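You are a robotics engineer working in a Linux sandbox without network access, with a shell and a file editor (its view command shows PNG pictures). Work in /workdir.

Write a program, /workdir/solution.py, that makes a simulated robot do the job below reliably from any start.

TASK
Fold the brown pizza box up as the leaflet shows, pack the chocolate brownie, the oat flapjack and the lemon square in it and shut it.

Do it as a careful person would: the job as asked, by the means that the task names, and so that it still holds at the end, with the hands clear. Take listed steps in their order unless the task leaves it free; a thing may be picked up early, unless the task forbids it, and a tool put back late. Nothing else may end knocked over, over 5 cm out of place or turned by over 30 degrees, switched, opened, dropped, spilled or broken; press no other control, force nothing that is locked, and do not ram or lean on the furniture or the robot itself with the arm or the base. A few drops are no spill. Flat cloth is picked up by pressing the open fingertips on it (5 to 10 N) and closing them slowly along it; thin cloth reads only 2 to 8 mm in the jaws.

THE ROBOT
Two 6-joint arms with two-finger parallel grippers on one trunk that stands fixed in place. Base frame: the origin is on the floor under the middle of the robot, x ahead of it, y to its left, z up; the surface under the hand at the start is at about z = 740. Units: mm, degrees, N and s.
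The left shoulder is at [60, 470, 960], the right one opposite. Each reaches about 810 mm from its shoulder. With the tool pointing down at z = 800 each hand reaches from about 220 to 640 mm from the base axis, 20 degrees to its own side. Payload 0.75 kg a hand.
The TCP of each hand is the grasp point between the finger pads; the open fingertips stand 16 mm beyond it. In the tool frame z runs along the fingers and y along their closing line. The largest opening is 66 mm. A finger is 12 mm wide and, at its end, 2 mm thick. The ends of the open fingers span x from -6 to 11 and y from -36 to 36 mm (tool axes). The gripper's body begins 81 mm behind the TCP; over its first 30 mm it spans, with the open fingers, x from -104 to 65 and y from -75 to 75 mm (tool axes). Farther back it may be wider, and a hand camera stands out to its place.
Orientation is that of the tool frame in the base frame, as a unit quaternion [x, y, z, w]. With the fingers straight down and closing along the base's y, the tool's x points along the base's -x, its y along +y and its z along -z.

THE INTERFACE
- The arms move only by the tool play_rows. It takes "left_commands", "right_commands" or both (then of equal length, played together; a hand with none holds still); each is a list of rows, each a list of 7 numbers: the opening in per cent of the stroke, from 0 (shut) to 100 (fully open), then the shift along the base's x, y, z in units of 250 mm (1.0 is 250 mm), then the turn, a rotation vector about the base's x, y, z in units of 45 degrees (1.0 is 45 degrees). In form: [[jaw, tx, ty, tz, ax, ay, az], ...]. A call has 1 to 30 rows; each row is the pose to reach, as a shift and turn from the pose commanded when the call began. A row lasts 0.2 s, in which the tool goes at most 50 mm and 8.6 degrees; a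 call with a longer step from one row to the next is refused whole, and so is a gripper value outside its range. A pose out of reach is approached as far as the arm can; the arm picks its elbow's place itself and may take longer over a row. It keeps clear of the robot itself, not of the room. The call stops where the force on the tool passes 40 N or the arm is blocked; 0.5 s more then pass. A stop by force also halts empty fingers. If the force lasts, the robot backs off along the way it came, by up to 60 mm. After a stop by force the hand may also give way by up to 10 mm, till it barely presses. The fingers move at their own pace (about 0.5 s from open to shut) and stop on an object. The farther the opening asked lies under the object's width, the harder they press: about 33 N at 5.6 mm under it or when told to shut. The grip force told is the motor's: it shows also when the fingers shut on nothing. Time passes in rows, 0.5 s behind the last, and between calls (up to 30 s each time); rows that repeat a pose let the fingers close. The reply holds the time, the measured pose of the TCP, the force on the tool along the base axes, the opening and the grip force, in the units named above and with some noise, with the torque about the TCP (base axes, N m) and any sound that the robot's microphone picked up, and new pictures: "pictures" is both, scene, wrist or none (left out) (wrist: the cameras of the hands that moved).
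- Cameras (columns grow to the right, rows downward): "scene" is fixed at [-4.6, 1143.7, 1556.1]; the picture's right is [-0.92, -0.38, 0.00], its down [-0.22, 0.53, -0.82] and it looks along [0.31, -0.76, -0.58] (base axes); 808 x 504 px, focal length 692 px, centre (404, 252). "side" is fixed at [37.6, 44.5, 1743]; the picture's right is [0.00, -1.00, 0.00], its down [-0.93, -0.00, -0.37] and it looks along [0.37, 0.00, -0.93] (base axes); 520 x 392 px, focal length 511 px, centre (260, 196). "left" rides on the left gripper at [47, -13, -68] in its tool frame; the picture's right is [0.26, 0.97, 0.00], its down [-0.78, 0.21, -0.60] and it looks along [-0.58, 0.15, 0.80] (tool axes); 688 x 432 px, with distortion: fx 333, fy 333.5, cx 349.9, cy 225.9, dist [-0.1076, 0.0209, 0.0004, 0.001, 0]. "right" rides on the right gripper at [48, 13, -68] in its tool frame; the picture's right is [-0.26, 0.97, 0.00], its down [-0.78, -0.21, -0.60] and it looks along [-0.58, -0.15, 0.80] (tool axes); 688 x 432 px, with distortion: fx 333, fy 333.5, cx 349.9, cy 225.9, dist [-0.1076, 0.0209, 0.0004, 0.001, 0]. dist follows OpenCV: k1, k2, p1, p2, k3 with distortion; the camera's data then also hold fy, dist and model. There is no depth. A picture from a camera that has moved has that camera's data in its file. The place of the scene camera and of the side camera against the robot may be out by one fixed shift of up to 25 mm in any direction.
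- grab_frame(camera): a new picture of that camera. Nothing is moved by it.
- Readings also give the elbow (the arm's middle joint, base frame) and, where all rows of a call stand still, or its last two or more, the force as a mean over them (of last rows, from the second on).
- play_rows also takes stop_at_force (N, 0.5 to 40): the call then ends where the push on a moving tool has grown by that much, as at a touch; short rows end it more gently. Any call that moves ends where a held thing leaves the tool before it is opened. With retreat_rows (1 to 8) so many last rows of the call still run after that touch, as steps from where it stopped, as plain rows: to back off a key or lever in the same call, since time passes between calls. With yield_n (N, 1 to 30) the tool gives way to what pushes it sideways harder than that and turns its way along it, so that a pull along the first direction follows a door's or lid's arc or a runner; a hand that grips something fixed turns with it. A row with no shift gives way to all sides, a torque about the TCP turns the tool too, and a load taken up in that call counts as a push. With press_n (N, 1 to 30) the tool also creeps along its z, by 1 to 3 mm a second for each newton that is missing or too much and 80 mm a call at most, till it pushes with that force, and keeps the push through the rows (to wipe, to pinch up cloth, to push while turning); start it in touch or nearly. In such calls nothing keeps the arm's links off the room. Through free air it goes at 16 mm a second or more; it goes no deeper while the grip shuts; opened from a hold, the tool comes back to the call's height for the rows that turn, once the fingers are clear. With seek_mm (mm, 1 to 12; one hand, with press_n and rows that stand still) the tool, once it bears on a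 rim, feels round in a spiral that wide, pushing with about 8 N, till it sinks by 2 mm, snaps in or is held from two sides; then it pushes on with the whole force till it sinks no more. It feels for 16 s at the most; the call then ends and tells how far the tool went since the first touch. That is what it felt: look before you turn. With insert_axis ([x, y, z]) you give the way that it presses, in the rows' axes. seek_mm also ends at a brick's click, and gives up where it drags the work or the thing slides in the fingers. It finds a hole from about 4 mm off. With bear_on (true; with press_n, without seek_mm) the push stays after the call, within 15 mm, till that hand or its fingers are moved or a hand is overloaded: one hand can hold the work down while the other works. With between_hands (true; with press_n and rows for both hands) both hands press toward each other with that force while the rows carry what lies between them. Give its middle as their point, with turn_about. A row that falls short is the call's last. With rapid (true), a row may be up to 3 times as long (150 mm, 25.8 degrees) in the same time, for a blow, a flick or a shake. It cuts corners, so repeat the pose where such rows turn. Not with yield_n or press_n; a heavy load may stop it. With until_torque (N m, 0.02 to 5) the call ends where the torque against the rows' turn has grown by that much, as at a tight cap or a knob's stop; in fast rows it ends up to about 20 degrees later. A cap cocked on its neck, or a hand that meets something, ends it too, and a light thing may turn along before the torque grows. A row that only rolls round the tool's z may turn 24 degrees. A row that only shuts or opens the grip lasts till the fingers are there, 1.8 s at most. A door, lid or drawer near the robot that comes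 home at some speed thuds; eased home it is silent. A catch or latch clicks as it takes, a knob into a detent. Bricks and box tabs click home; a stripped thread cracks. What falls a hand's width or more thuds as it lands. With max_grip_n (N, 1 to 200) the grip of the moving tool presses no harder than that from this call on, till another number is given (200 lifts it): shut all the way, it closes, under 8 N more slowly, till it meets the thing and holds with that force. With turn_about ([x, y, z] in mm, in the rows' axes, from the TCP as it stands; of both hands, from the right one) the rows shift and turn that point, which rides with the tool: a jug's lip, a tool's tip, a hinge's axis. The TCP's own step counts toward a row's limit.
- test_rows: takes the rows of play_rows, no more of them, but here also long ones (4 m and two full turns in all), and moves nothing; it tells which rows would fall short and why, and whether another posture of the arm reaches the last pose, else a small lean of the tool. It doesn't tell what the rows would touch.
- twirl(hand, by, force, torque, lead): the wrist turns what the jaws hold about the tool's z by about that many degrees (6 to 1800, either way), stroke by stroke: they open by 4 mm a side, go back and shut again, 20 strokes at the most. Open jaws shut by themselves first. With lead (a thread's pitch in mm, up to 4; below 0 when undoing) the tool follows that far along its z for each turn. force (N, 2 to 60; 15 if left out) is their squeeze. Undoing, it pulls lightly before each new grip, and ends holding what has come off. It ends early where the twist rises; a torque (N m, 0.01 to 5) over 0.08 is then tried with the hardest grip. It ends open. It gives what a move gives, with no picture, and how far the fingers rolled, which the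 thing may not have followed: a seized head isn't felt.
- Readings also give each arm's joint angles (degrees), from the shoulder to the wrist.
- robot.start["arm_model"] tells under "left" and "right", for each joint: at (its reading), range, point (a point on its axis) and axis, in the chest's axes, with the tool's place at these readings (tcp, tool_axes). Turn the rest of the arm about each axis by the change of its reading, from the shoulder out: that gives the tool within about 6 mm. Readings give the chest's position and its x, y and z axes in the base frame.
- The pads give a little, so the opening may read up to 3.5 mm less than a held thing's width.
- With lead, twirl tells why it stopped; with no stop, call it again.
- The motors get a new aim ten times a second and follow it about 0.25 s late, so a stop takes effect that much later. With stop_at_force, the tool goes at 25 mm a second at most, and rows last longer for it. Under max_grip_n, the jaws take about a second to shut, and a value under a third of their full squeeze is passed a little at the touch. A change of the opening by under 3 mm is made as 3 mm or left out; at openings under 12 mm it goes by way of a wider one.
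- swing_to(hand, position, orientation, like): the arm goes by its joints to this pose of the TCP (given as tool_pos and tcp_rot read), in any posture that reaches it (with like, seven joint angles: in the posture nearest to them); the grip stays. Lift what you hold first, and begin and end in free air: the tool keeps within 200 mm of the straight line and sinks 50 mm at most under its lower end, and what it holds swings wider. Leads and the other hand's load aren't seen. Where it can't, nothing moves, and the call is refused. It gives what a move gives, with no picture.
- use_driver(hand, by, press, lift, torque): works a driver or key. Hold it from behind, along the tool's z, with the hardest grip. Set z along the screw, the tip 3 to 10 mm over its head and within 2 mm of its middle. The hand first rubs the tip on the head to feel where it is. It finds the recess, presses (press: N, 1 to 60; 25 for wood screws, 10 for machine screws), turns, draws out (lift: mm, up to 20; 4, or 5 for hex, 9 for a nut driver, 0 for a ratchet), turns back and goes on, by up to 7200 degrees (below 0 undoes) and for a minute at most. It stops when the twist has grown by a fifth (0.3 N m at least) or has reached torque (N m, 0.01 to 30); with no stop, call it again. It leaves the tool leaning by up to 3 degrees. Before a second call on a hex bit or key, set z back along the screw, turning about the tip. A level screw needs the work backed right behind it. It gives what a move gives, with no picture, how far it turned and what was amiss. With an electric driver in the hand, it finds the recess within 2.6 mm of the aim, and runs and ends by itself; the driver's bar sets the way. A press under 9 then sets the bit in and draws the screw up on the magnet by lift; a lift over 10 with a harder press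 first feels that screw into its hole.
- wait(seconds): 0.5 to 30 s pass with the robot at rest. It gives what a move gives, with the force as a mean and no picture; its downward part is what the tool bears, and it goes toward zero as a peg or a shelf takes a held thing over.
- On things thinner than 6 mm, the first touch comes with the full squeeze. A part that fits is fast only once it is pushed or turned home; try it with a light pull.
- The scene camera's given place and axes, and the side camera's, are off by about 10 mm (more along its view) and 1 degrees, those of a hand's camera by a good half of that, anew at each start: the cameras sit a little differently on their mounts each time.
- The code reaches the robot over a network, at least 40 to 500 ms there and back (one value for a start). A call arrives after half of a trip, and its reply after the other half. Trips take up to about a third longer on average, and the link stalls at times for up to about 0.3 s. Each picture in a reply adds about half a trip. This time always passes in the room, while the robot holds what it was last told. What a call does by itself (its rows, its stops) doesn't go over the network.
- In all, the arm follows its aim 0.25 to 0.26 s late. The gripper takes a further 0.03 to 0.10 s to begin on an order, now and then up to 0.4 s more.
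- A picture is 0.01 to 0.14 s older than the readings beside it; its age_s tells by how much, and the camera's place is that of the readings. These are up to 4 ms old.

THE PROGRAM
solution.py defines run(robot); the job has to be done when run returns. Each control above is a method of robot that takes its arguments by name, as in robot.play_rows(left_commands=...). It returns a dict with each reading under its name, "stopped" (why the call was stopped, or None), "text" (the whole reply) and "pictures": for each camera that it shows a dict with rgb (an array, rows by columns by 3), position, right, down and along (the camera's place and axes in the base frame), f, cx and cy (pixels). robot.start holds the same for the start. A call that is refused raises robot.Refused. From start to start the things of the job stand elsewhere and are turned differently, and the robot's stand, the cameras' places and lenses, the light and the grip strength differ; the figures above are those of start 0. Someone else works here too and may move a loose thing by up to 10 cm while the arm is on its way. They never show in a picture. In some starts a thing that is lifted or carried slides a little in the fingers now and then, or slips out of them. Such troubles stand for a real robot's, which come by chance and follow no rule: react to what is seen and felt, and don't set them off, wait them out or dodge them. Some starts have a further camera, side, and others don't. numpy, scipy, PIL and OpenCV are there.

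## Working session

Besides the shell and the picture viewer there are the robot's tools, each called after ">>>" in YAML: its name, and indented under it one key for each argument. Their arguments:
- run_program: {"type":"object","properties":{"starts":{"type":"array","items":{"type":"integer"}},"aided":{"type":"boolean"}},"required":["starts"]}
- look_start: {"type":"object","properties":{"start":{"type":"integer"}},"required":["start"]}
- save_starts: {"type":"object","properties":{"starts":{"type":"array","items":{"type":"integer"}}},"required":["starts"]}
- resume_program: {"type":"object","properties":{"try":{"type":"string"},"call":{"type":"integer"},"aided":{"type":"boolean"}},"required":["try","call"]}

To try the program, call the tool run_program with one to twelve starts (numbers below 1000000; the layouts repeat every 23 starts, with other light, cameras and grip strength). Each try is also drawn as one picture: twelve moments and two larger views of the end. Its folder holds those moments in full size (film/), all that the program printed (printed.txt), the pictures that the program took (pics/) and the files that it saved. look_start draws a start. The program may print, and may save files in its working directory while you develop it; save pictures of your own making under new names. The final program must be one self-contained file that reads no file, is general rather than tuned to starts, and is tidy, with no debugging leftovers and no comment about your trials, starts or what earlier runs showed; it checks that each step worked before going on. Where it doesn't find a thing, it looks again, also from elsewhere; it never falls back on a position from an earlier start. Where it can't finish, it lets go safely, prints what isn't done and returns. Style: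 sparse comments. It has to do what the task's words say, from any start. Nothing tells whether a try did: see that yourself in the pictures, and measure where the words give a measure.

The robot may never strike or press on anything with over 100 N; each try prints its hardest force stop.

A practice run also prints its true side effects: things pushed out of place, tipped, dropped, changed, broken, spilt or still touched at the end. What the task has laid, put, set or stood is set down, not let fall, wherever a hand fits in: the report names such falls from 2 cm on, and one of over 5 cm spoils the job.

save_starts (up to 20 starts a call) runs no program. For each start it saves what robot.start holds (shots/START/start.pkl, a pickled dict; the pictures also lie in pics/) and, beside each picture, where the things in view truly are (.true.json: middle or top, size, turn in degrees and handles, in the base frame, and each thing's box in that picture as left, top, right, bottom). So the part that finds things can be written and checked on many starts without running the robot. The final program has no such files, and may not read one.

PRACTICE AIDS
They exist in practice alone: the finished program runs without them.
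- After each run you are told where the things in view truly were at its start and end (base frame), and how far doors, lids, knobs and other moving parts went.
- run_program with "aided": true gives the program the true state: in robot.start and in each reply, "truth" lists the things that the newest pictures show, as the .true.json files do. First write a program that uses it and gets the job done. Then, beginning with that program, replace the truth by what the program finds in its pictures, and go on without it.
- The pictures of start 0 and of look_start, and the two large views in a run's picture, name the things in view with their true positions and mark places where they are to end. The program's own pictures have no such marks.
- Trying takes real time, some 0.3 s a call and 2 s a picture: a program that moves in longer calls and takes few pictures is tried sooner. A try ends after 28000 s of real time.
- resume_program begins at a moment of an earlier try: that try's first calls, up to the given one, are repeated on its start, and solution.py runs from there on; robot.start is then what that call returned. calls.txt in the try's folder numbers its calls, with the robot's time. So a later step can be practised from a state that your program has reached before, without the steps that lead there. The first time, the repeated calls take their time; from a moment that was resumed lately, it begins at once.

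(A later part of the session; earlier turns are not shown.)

>>> run_program:
  starts: [106,107,108,109,110,111]

```text
start 106: the program ran to its end; ended at 2163 s after 745 calls; force stops 1, the hardest at 40 N; side effects: none; picture: runs/112_start106/film.png
truly, at the start (base frame, mm): brown pizza box middle [393.0, 93.0, 741.0], turned 12.0 degrees; chocolate brownie middle [502.0, -229.0, 758.0], turned 76.0 degrees; brown pizza box inside top [392.0, 94.0, 743.0], turned 12.0 degrees; oat flapjack middle [427.0, -201.0, 757.0], turned 66.0 degrees; lemon square middle [352.0, -173.0, 757.0], turned 73.0 degrees; brown pizza box left side middle [287.0, 71.0, 741.0], turned to 0.0 degrees (shut 90.0, open 0.0); brown pizza box left back ear middle [264.0, 181.0, 741.0], turned to 0.0 degrees (shut 90.0, open 0.0); white serving board middle [427.0, -201.0, 744.0], turned 70.0 degrees; brown pizza box back wall middle [370.0, 204.0, 741.0], turned to -0.0 degrees (shut 90.0, open 0.0); brown pizza box front wall middle [415.0, -18.0, 741.0], turned to -0.0 degrees (shut 90.0, open 0.0); brown pizza box left front ear middle [310.0, -42.0, 741.0], turned to -0.0 degrees (shut 90.0, open 0.0); brown pizza box right side middle [498.0, 115.0, 741.0], turned to 0.0 degrees (shut 90.0, open 0.0); brown pizza box wall top middle [421.0, -45.0, 741.0], turned to -0.0 degrees (shut 90.0, open 0.0); brown pizza box right back ear middle [476.0, 225.0, 741.0], turned to 0.0 degrees (shut 90.0, open 0.0); brown pizza box inner wall middle [426.0, -71.0, 741.0], turned to 0.0 degrees (shut 90.0, open 0.0); brown pizza box left lid wing middle [251.0, 293.0, 741.0], turned to 0.0 degrees (shut 90.0, open 0.0)
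truly, at the end (base frame, mm): brown pizza box middle [392.0, 103.0, 741.0], turned -2.0 degrees; chocolate brownie middle [427.0, 81.0, 753.0], turned 173.0 degrees; brown pizza box inside top [393.0, 105.0, 743.0], turned -2.0 degrees; oat flapjack middle [358.0, 76.0, 752.0], turned 86.0 degrees; lemon square middle [392.0, 143.0, 752.0], turned 85.0 degrees; brown pizza box left back ear middle [338.0, 190.0, 766.0], turned to 90.8 degrees (shut 90.0, open 0.0); brown pizza box back wall middle [395.0, 193.0, 766.0], turned to 87.6 degrees (shut 90.0, open 0.0); brown pizza box lid middle [393.0, 110.0, 788.0], turned to 93.1 degrees (shut 90.0, open 0.0); brown pizza box left lid wing middle [315.0, 110.0, 770.0], turned to 96.5 degrees (shut 90.0, open 0.0); brown pizza box left side middle [308.0, 106.0, 766.0], turned to 89.4 degrees (shut 90.0, open 0.0); brown pizza box right back ear middle [452.0, 187.0, 766.0], turned to 89.4 degrees (shut 90.0, open 0.0); brown pizza box right lid wing middle [470.0, 105.0, 770.0], turned to 97.4 degrees (shut 90.0, open 0.0); white serving board middle [427.0, -201.0, 744.0], turned 70.0 degrees; brown pizza box wall top middle [390.0, 17.0, 790.0], turned to 90.5 degrees (shut 90.0, open 0.0); brown pizza box right side middle [477.0, 100.0, 766.0], turned to 89.3 degrees (shut 90.0, open 0.0); brown pizza box left front ear middle [335.0, 19.0, 766.0], turned to 89.6 degrees (shut 90.0, open 0.0)
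truly, parts that move: brown pizza box left side turns from 90 (shut) to 0 (open) degrees: 0 at the start, 0 to 143.7 on the way, 89.4 at the end; brown pizza box left back ear turns from 90 (shut) to 0 (open) degrees: 0 at the start, -17.4 to 156.5 on the way, 90.8 at the end; brown pizza box back wall turns from 90 (shut) to 0 (open) degrees: -0 at the start, -0.9 to 90.5 on the way, 87.6 at the end; brown pizza box front wall turns from 90 (shut) to 0 (open) degrees: -0 at the start, -2 to 90.6 on the way, 89.4 at the end; brown pizza box left front ear turns from 90 (shut) to 0 (open) degrees: -0 at the start, -17 to 154.9 on the way, 89.6 at the end; brown pizza box right side turns from 90 (shut) to 0 (open) degrees: 0 at the start, 0 to 140.1 on the way, 89.3 at the end; brown pizza box wall top turns from 90 (shut) to 0 (open) degrees: -0 at the start, -0.3 to 99.2 on the way, 90.5 at the end; brown pizza box right back ear turns from 90 (shut) to 0 (open) degrees: 0 at the start, -8.5 to 153.8 on the way, 89.4 at the end
The box is folded, packed and shut.

start 107: the program ran to its end; ended at 2153 s after 737 calls; force stops 1, the hardest at 40 N; side effects: none; picture: runs/112_start107/film.png
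truly, at the start (base frame, mm): brown pizza box middle [392.0, 124.0, 741.0], turned 0.0 degrees; chocolate brownie middle [357.0, -226.0, 758.0], turned -130.0 degrees; brown pizza box inside top [392.0, 126.0, 743.0], turned 0.0 degrees; oat flapjack middle [413.0, -284.0, 757.0], turned -140.0 degrees; lemon square middle [468.0, -342.0, 757.0], turned -133.0 degrees; brown pizza box front wall middle [391.0, 11.0, 741.0], turned to -0.0 degrees (shut 90.0, open 0.0); brown pizza box left front ear middle [283.0, 10.0, 741.0], turned to -0.0 degrees (shut 90.0, open 0.0); brown pizza box wall top middle [391.0, -17.0, 741.0], turned to -0.0 degrees (shut 90.0, open 0.0); brown pizza box left side middle [284.0, 125.0, 741.0], turned to 0.0 degrees (shut 90.0, open 0.0); brown pizza box inner wall middle [391.0, -44.0, 741.0], turned to 0.0 degrees (shut 90.0, open 0.0); white serving board middle [413.0, -284.0, 744.0], turned -136.0 degrees; brown pizza box right front ear middle [499.0, 8.0, 741.0], turned to -0.0 degrees (shut 90.0, open 0.0); brown pizza box right side middle [500.0, 123.0, 741.0], turned to 0.0 degrees (shut 90.0, open 0.0); brown pizza box back wall middle [392.0, 237.0, 741.0], turned to -0.0 degrees (shut 90.0, open 0.0); brown pizza box left back ear middle [284.0, 237.0, 741.0], turned to 0.0 degrees (shut 90.0, open 0.0); brown pizza box right back ear middle [500.0, 236.0, 741.0], turned to 0.0 degrees (shut 90.0, open 0.0)
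truly, at the end (base frame, mm): brown pizza box middle [401.0, 107.0, 741.0], turned -1.0 degrees; chocolate brownie middle [442.0, 87.0, 753.0], turned -180.0 degrees; brown pizza box inside top [401.0, 109.0, 743.0], turned -1.0 degrees; oat flapjack middle [367.0, 80.0, 752.0], turned -112.0 degrees; lemon square middle [400.0, 147.0, 752.0], turned -109.0 degrees; brown pizza box lid middle [401.0, 113.0, 788.0], turned to 92.7 degrees (shut 90.0, open 0.0); brown pizza box left lid wing middle [323.0, 111.0, 770.0], turned to 96.8 degrees (shut 90.0, open 0.0); brown pizza box left side middle [317.0, 108.0, 766.0], turned to 89.8 degrees (shut 90.0, open 0.0); brown pizza box left back ear middle [345.0, 193.0, 766.0], turned to 90.9 degrees (shut 90.0, open 0.0); brown pizza box wall top middle [400.0, 21.0, 790.0], turned to 90.4 degrees (shut 90.0, open 0.0); brown pizza box back wall middle [402.0, 197.0, 766.0], turned to 88.3 degrees (shut 90.0, open 0.0); brown pizza box left front ear middle [345.0, 22.0, 766.0], turned to 89.6 degrees (shut 90.0, open 0.0); brown pizza box lid flap middle [400.0, 29.0, 767.0], turned to 87.2 degrees (shut 90.0, open 0.0); brown pizza box inner wall middle [400.0, 25.0, 766.0], turned to 88.7 degrees (shut 90.0, open 0.0); brown pizza box front wall middle [400.0, 18.0, 766.0], turned to 89.4 degrees (shut 90.0, open 0.0); brown pizza box right back ear middle [459.0, 192.0, 766.0], turned to 89.5 degrees (shut 90.0, open 0.0)
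truly, parts that move: brown pizza box front wall turns from 90 (shut) to 0 (open) degrees: -0 at the start, -1.7 to 90.4 on the way, 89.4 at the end; brown pizza box left front ear turns from 90 (shut) to 0 (open) degrees: -0 at the start, -18.3 to 155.6 on the way, 89.6 at the end; brown pizza box wall top turns from 90 (shut) to 0 (open) degrees: -0 at the start, -0.3 to 97.6 on the way, 90.4 at the end; brown pizza box left side turns from 90 (shut) to 0 (open) degrees: 0 at the start, 0 to 144.2 on the way, 89.8 at the end; brown pizza box inner wall turns from 90 (shut) to 0 (open) degrees: 0 at the start, 0 to 107.8 on the way, 88.7 at the end; brown pizza box right front ear turns from 90 (shut) to 0 (open) degrees: -0 at the start, -27.8 to 154.9 on the way, 89.6 at the end; brown pizza box right side turns from 90 (shut) to 0 (open) degrees: 0 at the start, 0 to 146 on the way, 89.3 at the end; brown pizza box back wall turns from 90 (shut) to 0 (open) degrees: -0 at the start, -0.9 to 90.5 on the way, 88.3 at the end
the right hand was stopped: stopped in row 2 (right hand): the force on the tool passed its limit at 40 N (the readings are from after the stop); the commanded pose is now the measured one; trying again
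The box is folded, packed and shut.

start 108: the program ran to its end; ended at 2374 s after 908 calls; force stops 0; side effects: none; picture: runs/112_start108/film.png
truly, at the start (base frame, mm): brown pizza box middle [361.0, 100.0, 741.0], turned -25.0 degrees; chocolate brownie middle [534.0, -275.0, 758.0], turned -6.0 degrees; brown pizza box inside top [362.0, 102.0, 743.0], turned -25.0 degrees; oat flapjack middle [551.0, -197.0, 757.0], turned -16.0 degrees; lemon square middle [568.0, -118.0, 757.0], turned -9.0 degrees; white serving board middle [551.0, -197.0, 744.0], turned -12.0 degrees; brown pizza box left side middle [263.0, 147.0, 741.0], turned to 0.0 degrees (shut 90.0, open 0.0); brown pizza box left front ear middle [214.0, 43.0, 741.0], turned to -0.0 degrees (shut 90.0, open 0.0); brown pizza box front wall middle [313.0, -2.0, 741.0], turned to -0.0 degrees (shut 90.0, open 0.0); brown pizza box wall top middle [301.0, -27.0, 741.0], turned to -0.0 degrees (shut 90.0, open 0.0); brown pizza box inner wall middle [290.0, -51.0, 741.0], turned to 0.0 degrees (shut 90.0, open 0.0); brown pizza box right front ear middle [410.0, -49.0, 741.0], turned to -0.0 degrees (shut 90.0, open 0.0); brown pizza box left back ear middle [311.0, 248.0, 741.0], turned to 0.0 degrees (shut 90.0, open 0.0); brown pizza box right side middle [459.0, 54.0, 741.0], turned to 0.0 degrees (shut 90.0, open 0.0); brown pizza box back wall middle [409.0, 203.0, 741.0], turned to -0.0 degrees (shut 90.0, open 0.0); brown pizza box right back ear middle [507.0, 156.0, 741.0], turned to 0.0 degrees (shut 90.0, open 0.0)
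truly, at the end (base frame, mm): brown pizza box middle [399.0, 104.0, 741.0], turned -1.0 degrees; chocolate brownie middle [377.0, 68.0, 753.0], turned 55.0 degrees; brown pizza box inside top [399.0, 106.0, 743.0], turned -1.0 degrees; oat flapjack middle [367.0, 139.0, 752.0], turned -61.0 degrees; lemon square middle [437.0, 144.0, 752.0], turned 69.0 degrees; brown pizza box lid middle [399.0, 111.0, 788.0], turned to 93.5 degrees (shut 90.0, open 0.0); brown pizza box left lid wing middle [320.0, 109.0, 769.0], turned to 89.9 degrees (shut 90.0, open 0.0); brown pizza box left side middle [315.0, 105.0, 766.0], turned to 89.9 degrees (shut 90.0, open 0.0); brown pizza box left back ear middle [343.0, 190.0, 765.0], turned to 90.0 degrees (shut 90.0, open 0.0); brown pizza box back wall middle [400.0, 194.0, 766.0], turned to 87.5 degrees (shut 90.0, open 0.0); brown pizza box wall top middle [398.0, 18.0, 789.0], turned to 91.7 degrees (shut 90.0, open 0.0); brown pizza box left front ear middle [344.0, 19.0, 766.0], turned to 89.6 degrees (shut 90.0, open 0.0); brown pizza box lid flap middle [398.0, 26.0, 767.0], turned to 86.2 degrees (shut 90.0, open 0.0); brown pizza box inner wall middle [398.0, 22.0, 766.0], turned to 87.4 degrees (shut 90.0, open 0.0); brown pizza box front wall middle [398.0, 15.0, 766.0], turned to 89.4 degrees (shut 90.0, open 0.0); brown pizza box right back ear middle [457.0, 190.0, 766.0], turned to 89.4 degrees (shut 90.0, open 0.0)
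truly, parts that move: brown pizza box left side turns from 90 (shut) to 0 (open) degrees: 0 at the start, 0 to 147.1 on the way, 89.9 at the end; brown pizza box left front ear turns from 90 (shut) to 0 (open) degrees: -0 at the start, -26.4 to 155.4 on the way, 89.6 at the end; brown pizza box front wall turns from 90 (shut) to 0 (open) degrees: -0 at the start, -2.1 to 90.5 on the way, 89.4 at the end; brown pizza box wall top turns from 90 (shut) to 0 (open) degrees: -0 at the start, -0.4 to 97 on the way, 91.7 at the end; brown pizza box inner wall turns from 90 (shut) to 0 (open) degrees: 0 at the start, 0 to 101.2 on the way, 87.4 at the end; brown pizza box right front ear turns from 90 (shut) to 0 (open) degrees: -0 at the start, -26.8 to 151.7 on the way, 89.6 at the end; brown pizza box left back ear turns from 90 (shut) to 0 (open) degrees: 0 at the start, -26.9 to 155.7 on the way, 90 at the end; brown pizza box right side turns from 90 (shut) to 0 (open) degrees: 0 at the start, 0 to 147.3 on the way, 89.4 at the end
The box is folded, packed and shut.

start 109: the program ran to its end; ended at 2254 s after 859 calls; force stops 3, the hardest at 40 N; side effects: none; picture: runs/112_start109/film.png
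truly, at the start (base frame, mm): brown pizza box middle [465.0, 60.0, 741.0], turned -6.0 degrees; chocolate brownie middle [408.0, -283.0, 758.0], turned -52.0 degrees; brown pizza box inside top [465.0, 62.0, 743.0], turned -6.0 degrees; oat flapjack middle [476.0, -241.0, 757.0], turned -62.0 degrees; lemon square middle [544.0, -199.0, 757.0], turned -55.0 degrees; brown pizza box left side middle [357.0, 71.0, 741.0], turned to 0.0 degrees (shut 90.0, open 0.0); white serving board middle [476.0, -241.0, 744.0], turned -58.0 degrees; brown pizza box left front ear middle [346.0, -44.0, 741.0], turned to -0.0 degrees (shut 90.0, open 0.0); brown pizza box left back ear middle [368.0, 183.0, 741.0], turned to 0.0 degrees (shut 90.0, open 0.0); brown pizza box inner wall middle [449.0, -107.0, 741.0], turned to 0.0 degrees (shut 90.0, open 0.0); brown pizza box front wall middle [454.0, -53.0, 741.0], turned to -0.0 degrees (shut 90.0, open 0.0); brown pizza box back wall middle [476.0, 173.0, 741.0], turned to -0.0 degrees (shut 90.0, open 0.0); brown pizza box wall top middle [451.0, -80.0, 741.0], turned to -0.0 degrees (shut 90.0, open 0.0); brown pizza box right side middle [573.0, 50.0, 741.0], turned to 0.0 degrees (shut 90.0, open 0.0); brown pizza box left lid wing middle [389.0, 293.0, 741.0], turned to 0.0 degrees (shut 90.0, open 0.0); brown pizza box right front ear middle [561.0, -65.0, 741.0], turned to -0.0 degrees (shut 90.0, open 0.0)
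truly, at the end (base frame, mm): brown pizza box middle [400.0, 105.0, 741.0], turned -1.0 degrees; chocolate brownie middle [442.0, 87.0, 753.0], turned -90.0 degrees; brown pizza box inside top [400.0, 107.0, 743.0], turned -1.0 degrees; oat flapjack middle [367.0, 76.0, 752.0], turned -65.0 degrees; lemon square middle [400.0, 145.0, 752.0], turned -87.0 degrees; brown pizza box lid middle [400.0, 112.0, 789.0], turned to 93.1 degrees (shut 90.0, open 0.0); brown pizza box left lid wing middle [322.0, 110.0, 770.0], turned to 94.3 degrees (shut 90.0, open 0.0); brown pizza box left side middle [316.0, 106.0, 766.0], turned to 89.6 degrees (shut 90.0, open 0.0); brown pizza box left back ear middle [344.0, 192.0, 766.0], turned to 89.8 degrees (shut 90.0, open 0.0); brown pizza box back wall middle [401.0, 195.0, 766.0], turned to 87.5 degrees (shut 90.0, open 0.0); brown pizza box wall top middle [399.0, 19.0, 789.0], turned to 90.8 degrees (shut 90.0, open 0.0); brown pizza box left front ear middle [344.0, 20.0, 766.0], turned to 89.6 degrees (shut 90.0, open 0.0); brown pizza box lid flap middle [400.0, 27.0, 768.0], turned to 86.6 degrees (shut 90.0, open 0.0); brown pizza box inner wall middle [399.0, 23.0, 766.0], turned to 88.4 degrees (shut 90.0, open 0.0); brown pizza box front wall middle [399.0, 16.0, 766.0], turned to 89.4 degrees (shut 90.0, open 0.0); brown pizza box right back ear middle [459.0, 190.0, 766.0], turned to 89.5 degrees (shut 90.0, open 0.0)
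truly, parts that move: brown pizza box left side turns from 90 (shut) to 0 (open) degrees: 0 at the start, 0 to 144.9 on the way, 89.6 at the end; brown pizza box left front ear turns from 90 (shut) to 0 (open) degrees: -0 at the start, -20.1 to 154.8 on the way, 89.6 at the end; brown pizza box left back ear turns from 90 (shut) to 0 (open) degrees: 0 at the start, -20.5 to 156.1 on the way, 89.8 at the end; brown pizza box inner wall turns from 90 (shut) to 0 (open) degrees: 0 at the start, -0.9 to 107.7 on the way, 88.4 at the end; brown pizza box front wall turns from 90 (shut) to 0 (open) degrees: -0 at the start, -2.8 to 90.6 on the way, 89.4 at the end; brown pizza box back wall turns from 90 (shut) to 0 (open) degrees: -0 at the start, -1.1 to 90.5 on the way, 87.5 at the end; brown pizza box wall top turns from 90 (shut) to 0 (open) degrees: -0 at the start, -0.3 to 97.5 on the way, 90.8 at the end; brown pizza box right side turns from 90 (shut) to 0 (open) degrees: 0 at the start, 0 to 142 on the way, 89.3 at the end
The box is folded, packed and shut.

start 110: the program ran to its end; ended at 2138 s after 845 calls; force stops 0; side effects: none; picture: runs/112_start110/film.png
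truly, at the start (base frame, mm): brown pizza box middle [453.0, 99.0, 741.0], turned 31.0 degrees; chocolate brownie middle [468.0, -292.0, 758.0], turned -49.0 degrees; brown pizza box inside top [452.0, 100.0, 743.0], turned 31.0 degrees; oat flapjack middle [533.0, -245.0, 757.0], turned -59.0 degrees; lemon square middle [598.0, -199.0, 757.0], turned -52.0 degrees; brown pizza box left back ear middle [303.0, 141.0, 741.0], turned to 0.0 degrees (shut 90.0, open 0.0); brown pizza box left side middle [360.0, 44.0, 741.0], turned to 0.0 degrees (shut 90.0, open 0.0); brown pizza box back wall middle [395.0, 196.0, 741.0], turned to -0.0 degrees (shut 90.0, open 0.0); brown pizza box left lid wing middle [254.0, 242.0, 741.0], turned to 0.0 degrees (shut 90.0, open 0.0); brown pizza box left front ear middle [419.0, -55.0, 741.0], turned to -0.0 degrees (shut 90.0, open 0.0); brown pizza box lid middle [340.0, 289.0, 741.0], turned to 0.0 degrees (shut 90.0, open 0.0); brown pizza box front wall middle [511.0, 2.0, 741.0], turned to -0.0 degrees (shut 90.0, open 0.0); brown pizza box right back ear middle [488.0, 251.0, 741.0], turned to 0.0 degrees (shut 90.0, open 0.0); brown pizza box right side middle [546.0, 154.0, 741.0], turned to -0.0 degrees (shut 90.0, open 0.0); brown pizza box wall top middle [525.0, -22.0, 741.0], turned to -0.0 degrees (shut 90.0, open 0.0); brown pizza box inner wall middle [539.0, -45.0, 741.0], turned to -0.0 degrees (shut 90.0, open 0.0)
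truly, at the end (base frame, mm): brown pizza box middle [402.0, -1.0, 741.0], turned 0.0 degrees; chocolate brownie middle [361.0, -21.0, 753.0], turned -92.0 degrees; brown pizza box inside top [402.0, 1.0, 743.0], turned 0.0 degrees; oat flapjack middle [436.0, -32.0, 752.0], turned -65.0 degrees; lemon square middle [399.0, 39.0, 752.0], turned -22.0 degrees; brown pizza box lid middle [402.0, 6.0, 789.0], turned to 92.6 degrees (shut 90.0, open 0.0); brown pizza box left lid wing middle [325.0, 2.0, 771.0], turned to 95.1 degrees (shut 90.0, open 0.0); brown pizza box left back ear middle [345.0, 85.0, 766.0], turned to 89.5 degrees (shut 90.0, open 0.0); brown pizza box left side middle [318.0, -2.0, 766.0], turned to 89.5 degrees (shut 90.0, open 0.0); brown pizza box back wall middle [402.0, 89.0, 766.0], turned to 87.4 degrees (shut 90.0, open 0.0); brown pizza box wall top middle [403.0, -87.0, 789.0], turned to 91.1 degrees (shut 90.0, open 0.0); brown pizza box left front ear middle [348.0, -87.0, 766.0], turned to 89.6 degrees (shut 90.0, open 0.0); brown pizza box right back ear middle [459.0, 85.0, 766.0], turned to 89.4 degrees (shut 90.0, open 0.0); brown pizza box lid flap middle [403.0, -79.0, 770.0], turned to 87.0 degrees (shut 90.0, open 0.0); brown pizza box inner wall middle [403.0, -83.0, 766.0], turned to 88.0 degrees (shut 90.0, open 0.0); brown pizza box right lid wing middle [479.0, 3.0, 771.0], turned to 98.3 degrees (shut 90.0, open 0.0)
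truly, parts that move: brown pizza box left back ear turns from 90 (shut) to 0 (open) degrees: 0 at the start, -32.3 to 155.9 on the way, 89.5 at the end; brown pizza box left side turns from 90 (shut) to 0 (open) degrees: 0 at the start, 0 to 149 on the way, 89.5 at the end; brown pizza box back wall turns from 90 (shut) to 0 (open) degrees: -0 at the start, -0.9 to 90.5 on the way, 87.4 at the end; brown pizza box left lid wing turns from 90 (shut) to 0 (open) degrees: 0 at the start, 0 to 158.7 on the way, 95.1 at the end; brown pizza box left front ear turns from 90 (shut) to 0 (open) degrees: -0 at the start, -31.7 to 155.5 on the way, 89.6 at the end; brown pizza box lid turns from 90 (shut) to 0 (open) degrees: 0 at the start, -0.8 to 92.6 on the way, 92.6 at the end; brown pizza box front wall turns from 90 (shut) to 0 (open) degrees: -0 at the start, -2.3 to 90.4 on the way, 89.4 at the end; brown pizza box right back ear turns from 90 (shut) to 0 (open) degrees: 0 at the start, -9.4 to 154.3 on the way, 89.4 at the end
The box is folded, packed and shut.

start 111: the program ran to its end; ended at 2574 s after 855 calls; force stops 0; side effects: none; picture: runs/112_start111/film.png
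truly, at the start (base frame, mm): brown pizza box middle [477.0, 100.0, 741.0], turned 9.0 degrees; chocolate brownie middle [567.0, -203.0, 758.0], turned 162.0 degrees; brown pizza box inside top [476.0, 102.0, 743.0], turned 9.0 degrees; oat flapjack middle [534.0, -276.0, 757.0], turned 152.0 degrees; lemon square middle [502.0, -349.0, 757.0], turned 159.0 degrees; brown pizza box left side middle [370.0, 83.0, 741.0], turned to 0.0 degrees (shut 90.0, open 0.0); brown pizza box left front ear middle [388.0, -30.0, 741.0], turned to -0.0 degrees (shut 90.0, open 0.0); brown pizza box left back ear middle [352.0, 195.0, 741.0], turned to 0.0 degrees (shut 90.0, open 0.0); brown pizza box front wall middle [494.0, -12.0, 741.0], turned to -0.0 degrees (shut 90.0, open 0.0); brown pizza box back wall middle [459.0, 212.0, 741.0], turned to -0.0 degrees (shut 90.0, open 0.0); brown pizza box wall top middle [499.0, -39.0, 741.0], turned to -0.0 degrees (shut 90.0, open 0.0); brown pizza box inner wall middle [503.0, -65.0, 741.0], turned to 0.0 degrees (shut 90.0, open 0.0); brown pizza box left lid wing middle [345.0, 307.0, 741.0], turned to 0.0 degrees (shut 90.0, open 0.0); brown pizza box right side middle [584.0, 117.0, 741.0], turned to 0.0 degrees (shut 90.0, open 0.0); white serving board middle [534.0, -276.0, 744.0], turned 156.0 degrees; brown pizza box lid middle [442.0, 319.0, 741.0], turned to 0.0 degrees (shut 90.0, open 0.0)
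truly, at the end (base frame, mm): brown pizza box middle [406.0, 103.0, 741.0], turned -2.0 degrees; chocolate brownie middle [366.0, 89.0, 753.0], turned -97.0 degrees; brown pizza box inside top [406.0, 105.0, 743.0], turned -2.0 degrees; oat flapjack middle [434.0, 68.0, 752.0], turned 116.0 degrees; lemon square middle [406.0, 143.0, 752.0], turned 78.0 degrees; brown pizza box left lid wing middle [327.0, 109.0, 771.0], turned to 91.8 degrees (shut 90.0, open 0.0); brown pizza box lid middle [406.0, 110.0, 789.0], turned to 92.6 degrees (shut 90.0, open 0.0); brown pizza box left side middle [322.0, 106.0, 766.0], turned to 90.1 degrees (shut 90.0, open 0.0); brown pizza box left back ear middle [351.0, 190.0, 765.0], turned to 90.2 degrees (shut 90.0, open 0.0); brown pizza box wall top middle [403.0, 17.0, 790.0], turned to 90.2 degrees (shut 90.0, open 0.0); brown pizza box back wall middle [408.0, 193.0, 766.0], turned to 87.4 degrees (shut 90.0, open 0.0); brown pizza box left front ear middle [349.0, 19.0, 765.0], turned to 89.6 degrees (shut 90.0, open 0.0); brown pizza box lid flap middle [404.0, 26.0, 770.0], turned to 87.0 degrees (shut 90.0, open 0.0); brown pizza box inner wall middle [404.0, 21.0, 766.0], turned to 89.0 degrees (shut 90.0, open 0.0); brown pizza box front wall middle [403.0, 14.0, 766.0], turned to 89.4 degrees (shut 90.0, open 0.0); brown pizza box right back ear middle [465.0, 188.0, 766.0], turned to 89.4 degrees (shut 90.0, open 0.0)
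truly, parts that move: brown pizza box left side turns from 90 (shut) to 0 (open) degrees: 0 at the start, 0 to 145.9 on the way, 90.1 at the end; brown pizza box left front ear turns from 90 (shut) to 0 (open) degrees: -0 at the start, -22.6 to 155.8 on the way, 89.6 at the end; brown pizza box left back ear turns from 90 (shut) to 0 (open) degrees: 0 at the start, -23 to 156.3 on the way, 90.2 at the end; brown pizza box front wall turns from 90 (shut) to 0 (open) degrees: -0 at the start, -1.5 to 90.5 on the way, 89.4 at the end; brown pizza box back wall turns from 90 (shut) to 0 (open) degrees: -0 at the start, -0.8 to 90.5 on the way, 87.4 at the end; brown pizza box wall top turns from 90 (shut) to 0 (open) degrees: -0 at the start, -0.3 to 97.3 on the way, 90.2 at the end; brown pizza box inner wall turns from 90 (shut) to 0 (open) degrees: 0 at the start, -0.2 to 108.2 on the way, 89 at the end; brown pizza box left lid wing turns from 90 (shut) to 0 (open) degrees: 0 at the start, 0 to 155.7 on the way, 91.8 at the end
The box is folded, packed and shut.
```

```bash
cd /workdir; head -c 1200 runs/111_start100/calls.txt; echo; for s in 100 101 104; do echo == $s; grep -n "swing" runs/111_start$s/calls.txt | cut -c1-200 | head -30; done; ls runs/111_start100/pics | head -5; for d in runs/112_*; do echo $d; cat $d/printed.txt; done
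```

```text
1 0.8 s swing_to
2 1.6 s swing_to
3 4.2 s play_rows
4 6.2 s play_rows
5 6.3 s grab_frame
6 6.5 s grab_frame
7 9.7 s play_rows
8 10.5 s play_rows
9 13.8 s play_rows
10 14.5 s play_rows
11 18.8 s play_rows
12 19.6 s play_rows
13 23.4 s play_rows
14 24.2 s play_rows
15 27.3 s play_rows
16 28.1 s play_rows
17 31.7 s play_rows
18 32.5 s play_rows
19 36.6 s play_rows
20 37.3 s play_rows
21 42.0 s play_rows
22 42.8 s play_rows
23 46.1 s play_rows
24 46.9 s play_rows
25 50.5 s play_rows
26 51.3 s play_rows
27 53.7 s play_rows
28 54.5 s play_rows
29 58.2 s play_rows
30 59.0 s play_rows
31 61.2 s play_rows
32 62.0 s play_rows
33 65.5 s play_rows
34 66.2 s play_rows
35 69.7 s play_rows
36 70.5 s play_rows
37 74.1 s play_rows
38 77.5 s play_rows
39 78.3 s play_rows
40 82.0 s play_rows
41 82.8 s play_rows
42 87.6 s play_rows
43 88.4 s play_rows
44 90.5 s play_rows
45 91.3 s play_rows
46 94.3 s play_rows
47 95.1 s play_rows
48 98.8 s play_rows
49 99.5 s play_rows
50 101.2 s play_rows
51 102.0 s play_rows
52 105.8 s play_rows
53 106.6 s play_rows
54 110.1 s play_rows
55 110.9 s play_rows
56 112.7 s play_rows
57 113.5 s play_rows
58 117.3 s play_rows
59 118.1 s play_rows
60 121.4 s play_rows
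61 12
== 100
1:1 0.8 s swing_to
2:2 1.6 s swing_to
82:82 181.8 s swing_to
197:197 440.0 s swing_to
232:232 553.2 s swing_to
711:711 1688.7 s swing_to
764:764 1783.3 s swing_to
== 101
1:1 0.8 s swing_to
2:2 1.6 s swing_to
94:94 206.6 s swing_to
216:216 523.8 s swing_to
== 104
1:1 0.9 s swing_to
2:2 1.8 s swing_to
69:69 176.7 s swing_to
114:114 262.6 s swing_to
142:142 322.7 s swing_to
236:236 586.3 s swing_to
512:512 1277.4 s swing_to
749:749 1815.0 s swing_to
000_left.json
000_left.png
000_right.json
000_right.png
000_scene.json
runs/112_start106
The box is folded, packed and shut.
runs/112_start107
the right hand was stopped: stopped in row 2 (right hand): the force on the tool passed its limit at 40 N (the readings are from after the stop); the commanded pose is now the measured one; trying again
The box is folded, packed and shut.
runs/112_start108
The box is folded, packed and shut.
runs/112_start109
The box is folded, packed and shut.
runs/112_start110
The box is folded, packed and shut.
runs/112_start111
The box is folded, packed and shut.
```

```bash
cd /workdir && cat > tmp/ends.py <<'E'
import sys,glob,cv2,numpy as np
tiles=[]
for d in sorted(sum([glob.glob(f'runs/{p}_*') for p in sys.argv[1:]],[])):
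    f=sorted(glob.glob(d+'/film/*'))[-1]
    im=cv2.imread(f); h,w=im.shape[:2]
    im=cv2.resize(im[int(h*.2):int(h*.95),int(w*.25):int(w*.85)],(400,312))
    cv2.putText(im,d.split('start')[1],(5,20),0,.7,(0,255,255),2); tiles.append(im)
while len(tiles)%4: tiles.append(0*tiles[0])
cv2.imwrite('tmp/ends.png',np.vstack([np.hstack(tiles[i:i+4]) for i in range(0,len(tiles),4)]))
E
python3 tmp/ends.py 111 112; grep -n swing runs/112_start107/calls.txt; grep -n wait runs/112_start107/calls.txt | tr '\n' ';'
```

```text
1:1 1.0 s swing_to
2:2 2.2 s swing_to
327:327 1004.5 s swing_to
332:332 1015.0 s swing_to
116:116 338.4 s wait;179:179 521.7 s wait;204:204 596.2 s wait;211:211 626.6 s wait;218:218 656.1 s wait;230:230 696.4 s wait;273:273 841.0 s wait;286:286 903.4 s wait;348:348 1071.8 s wait;413:413 1249.0 s wait;472:472 1424.0 s wait;541:541 1601.6 s wait;560:560 1685.8 s wait;727:727 2124.9 s wait;
```

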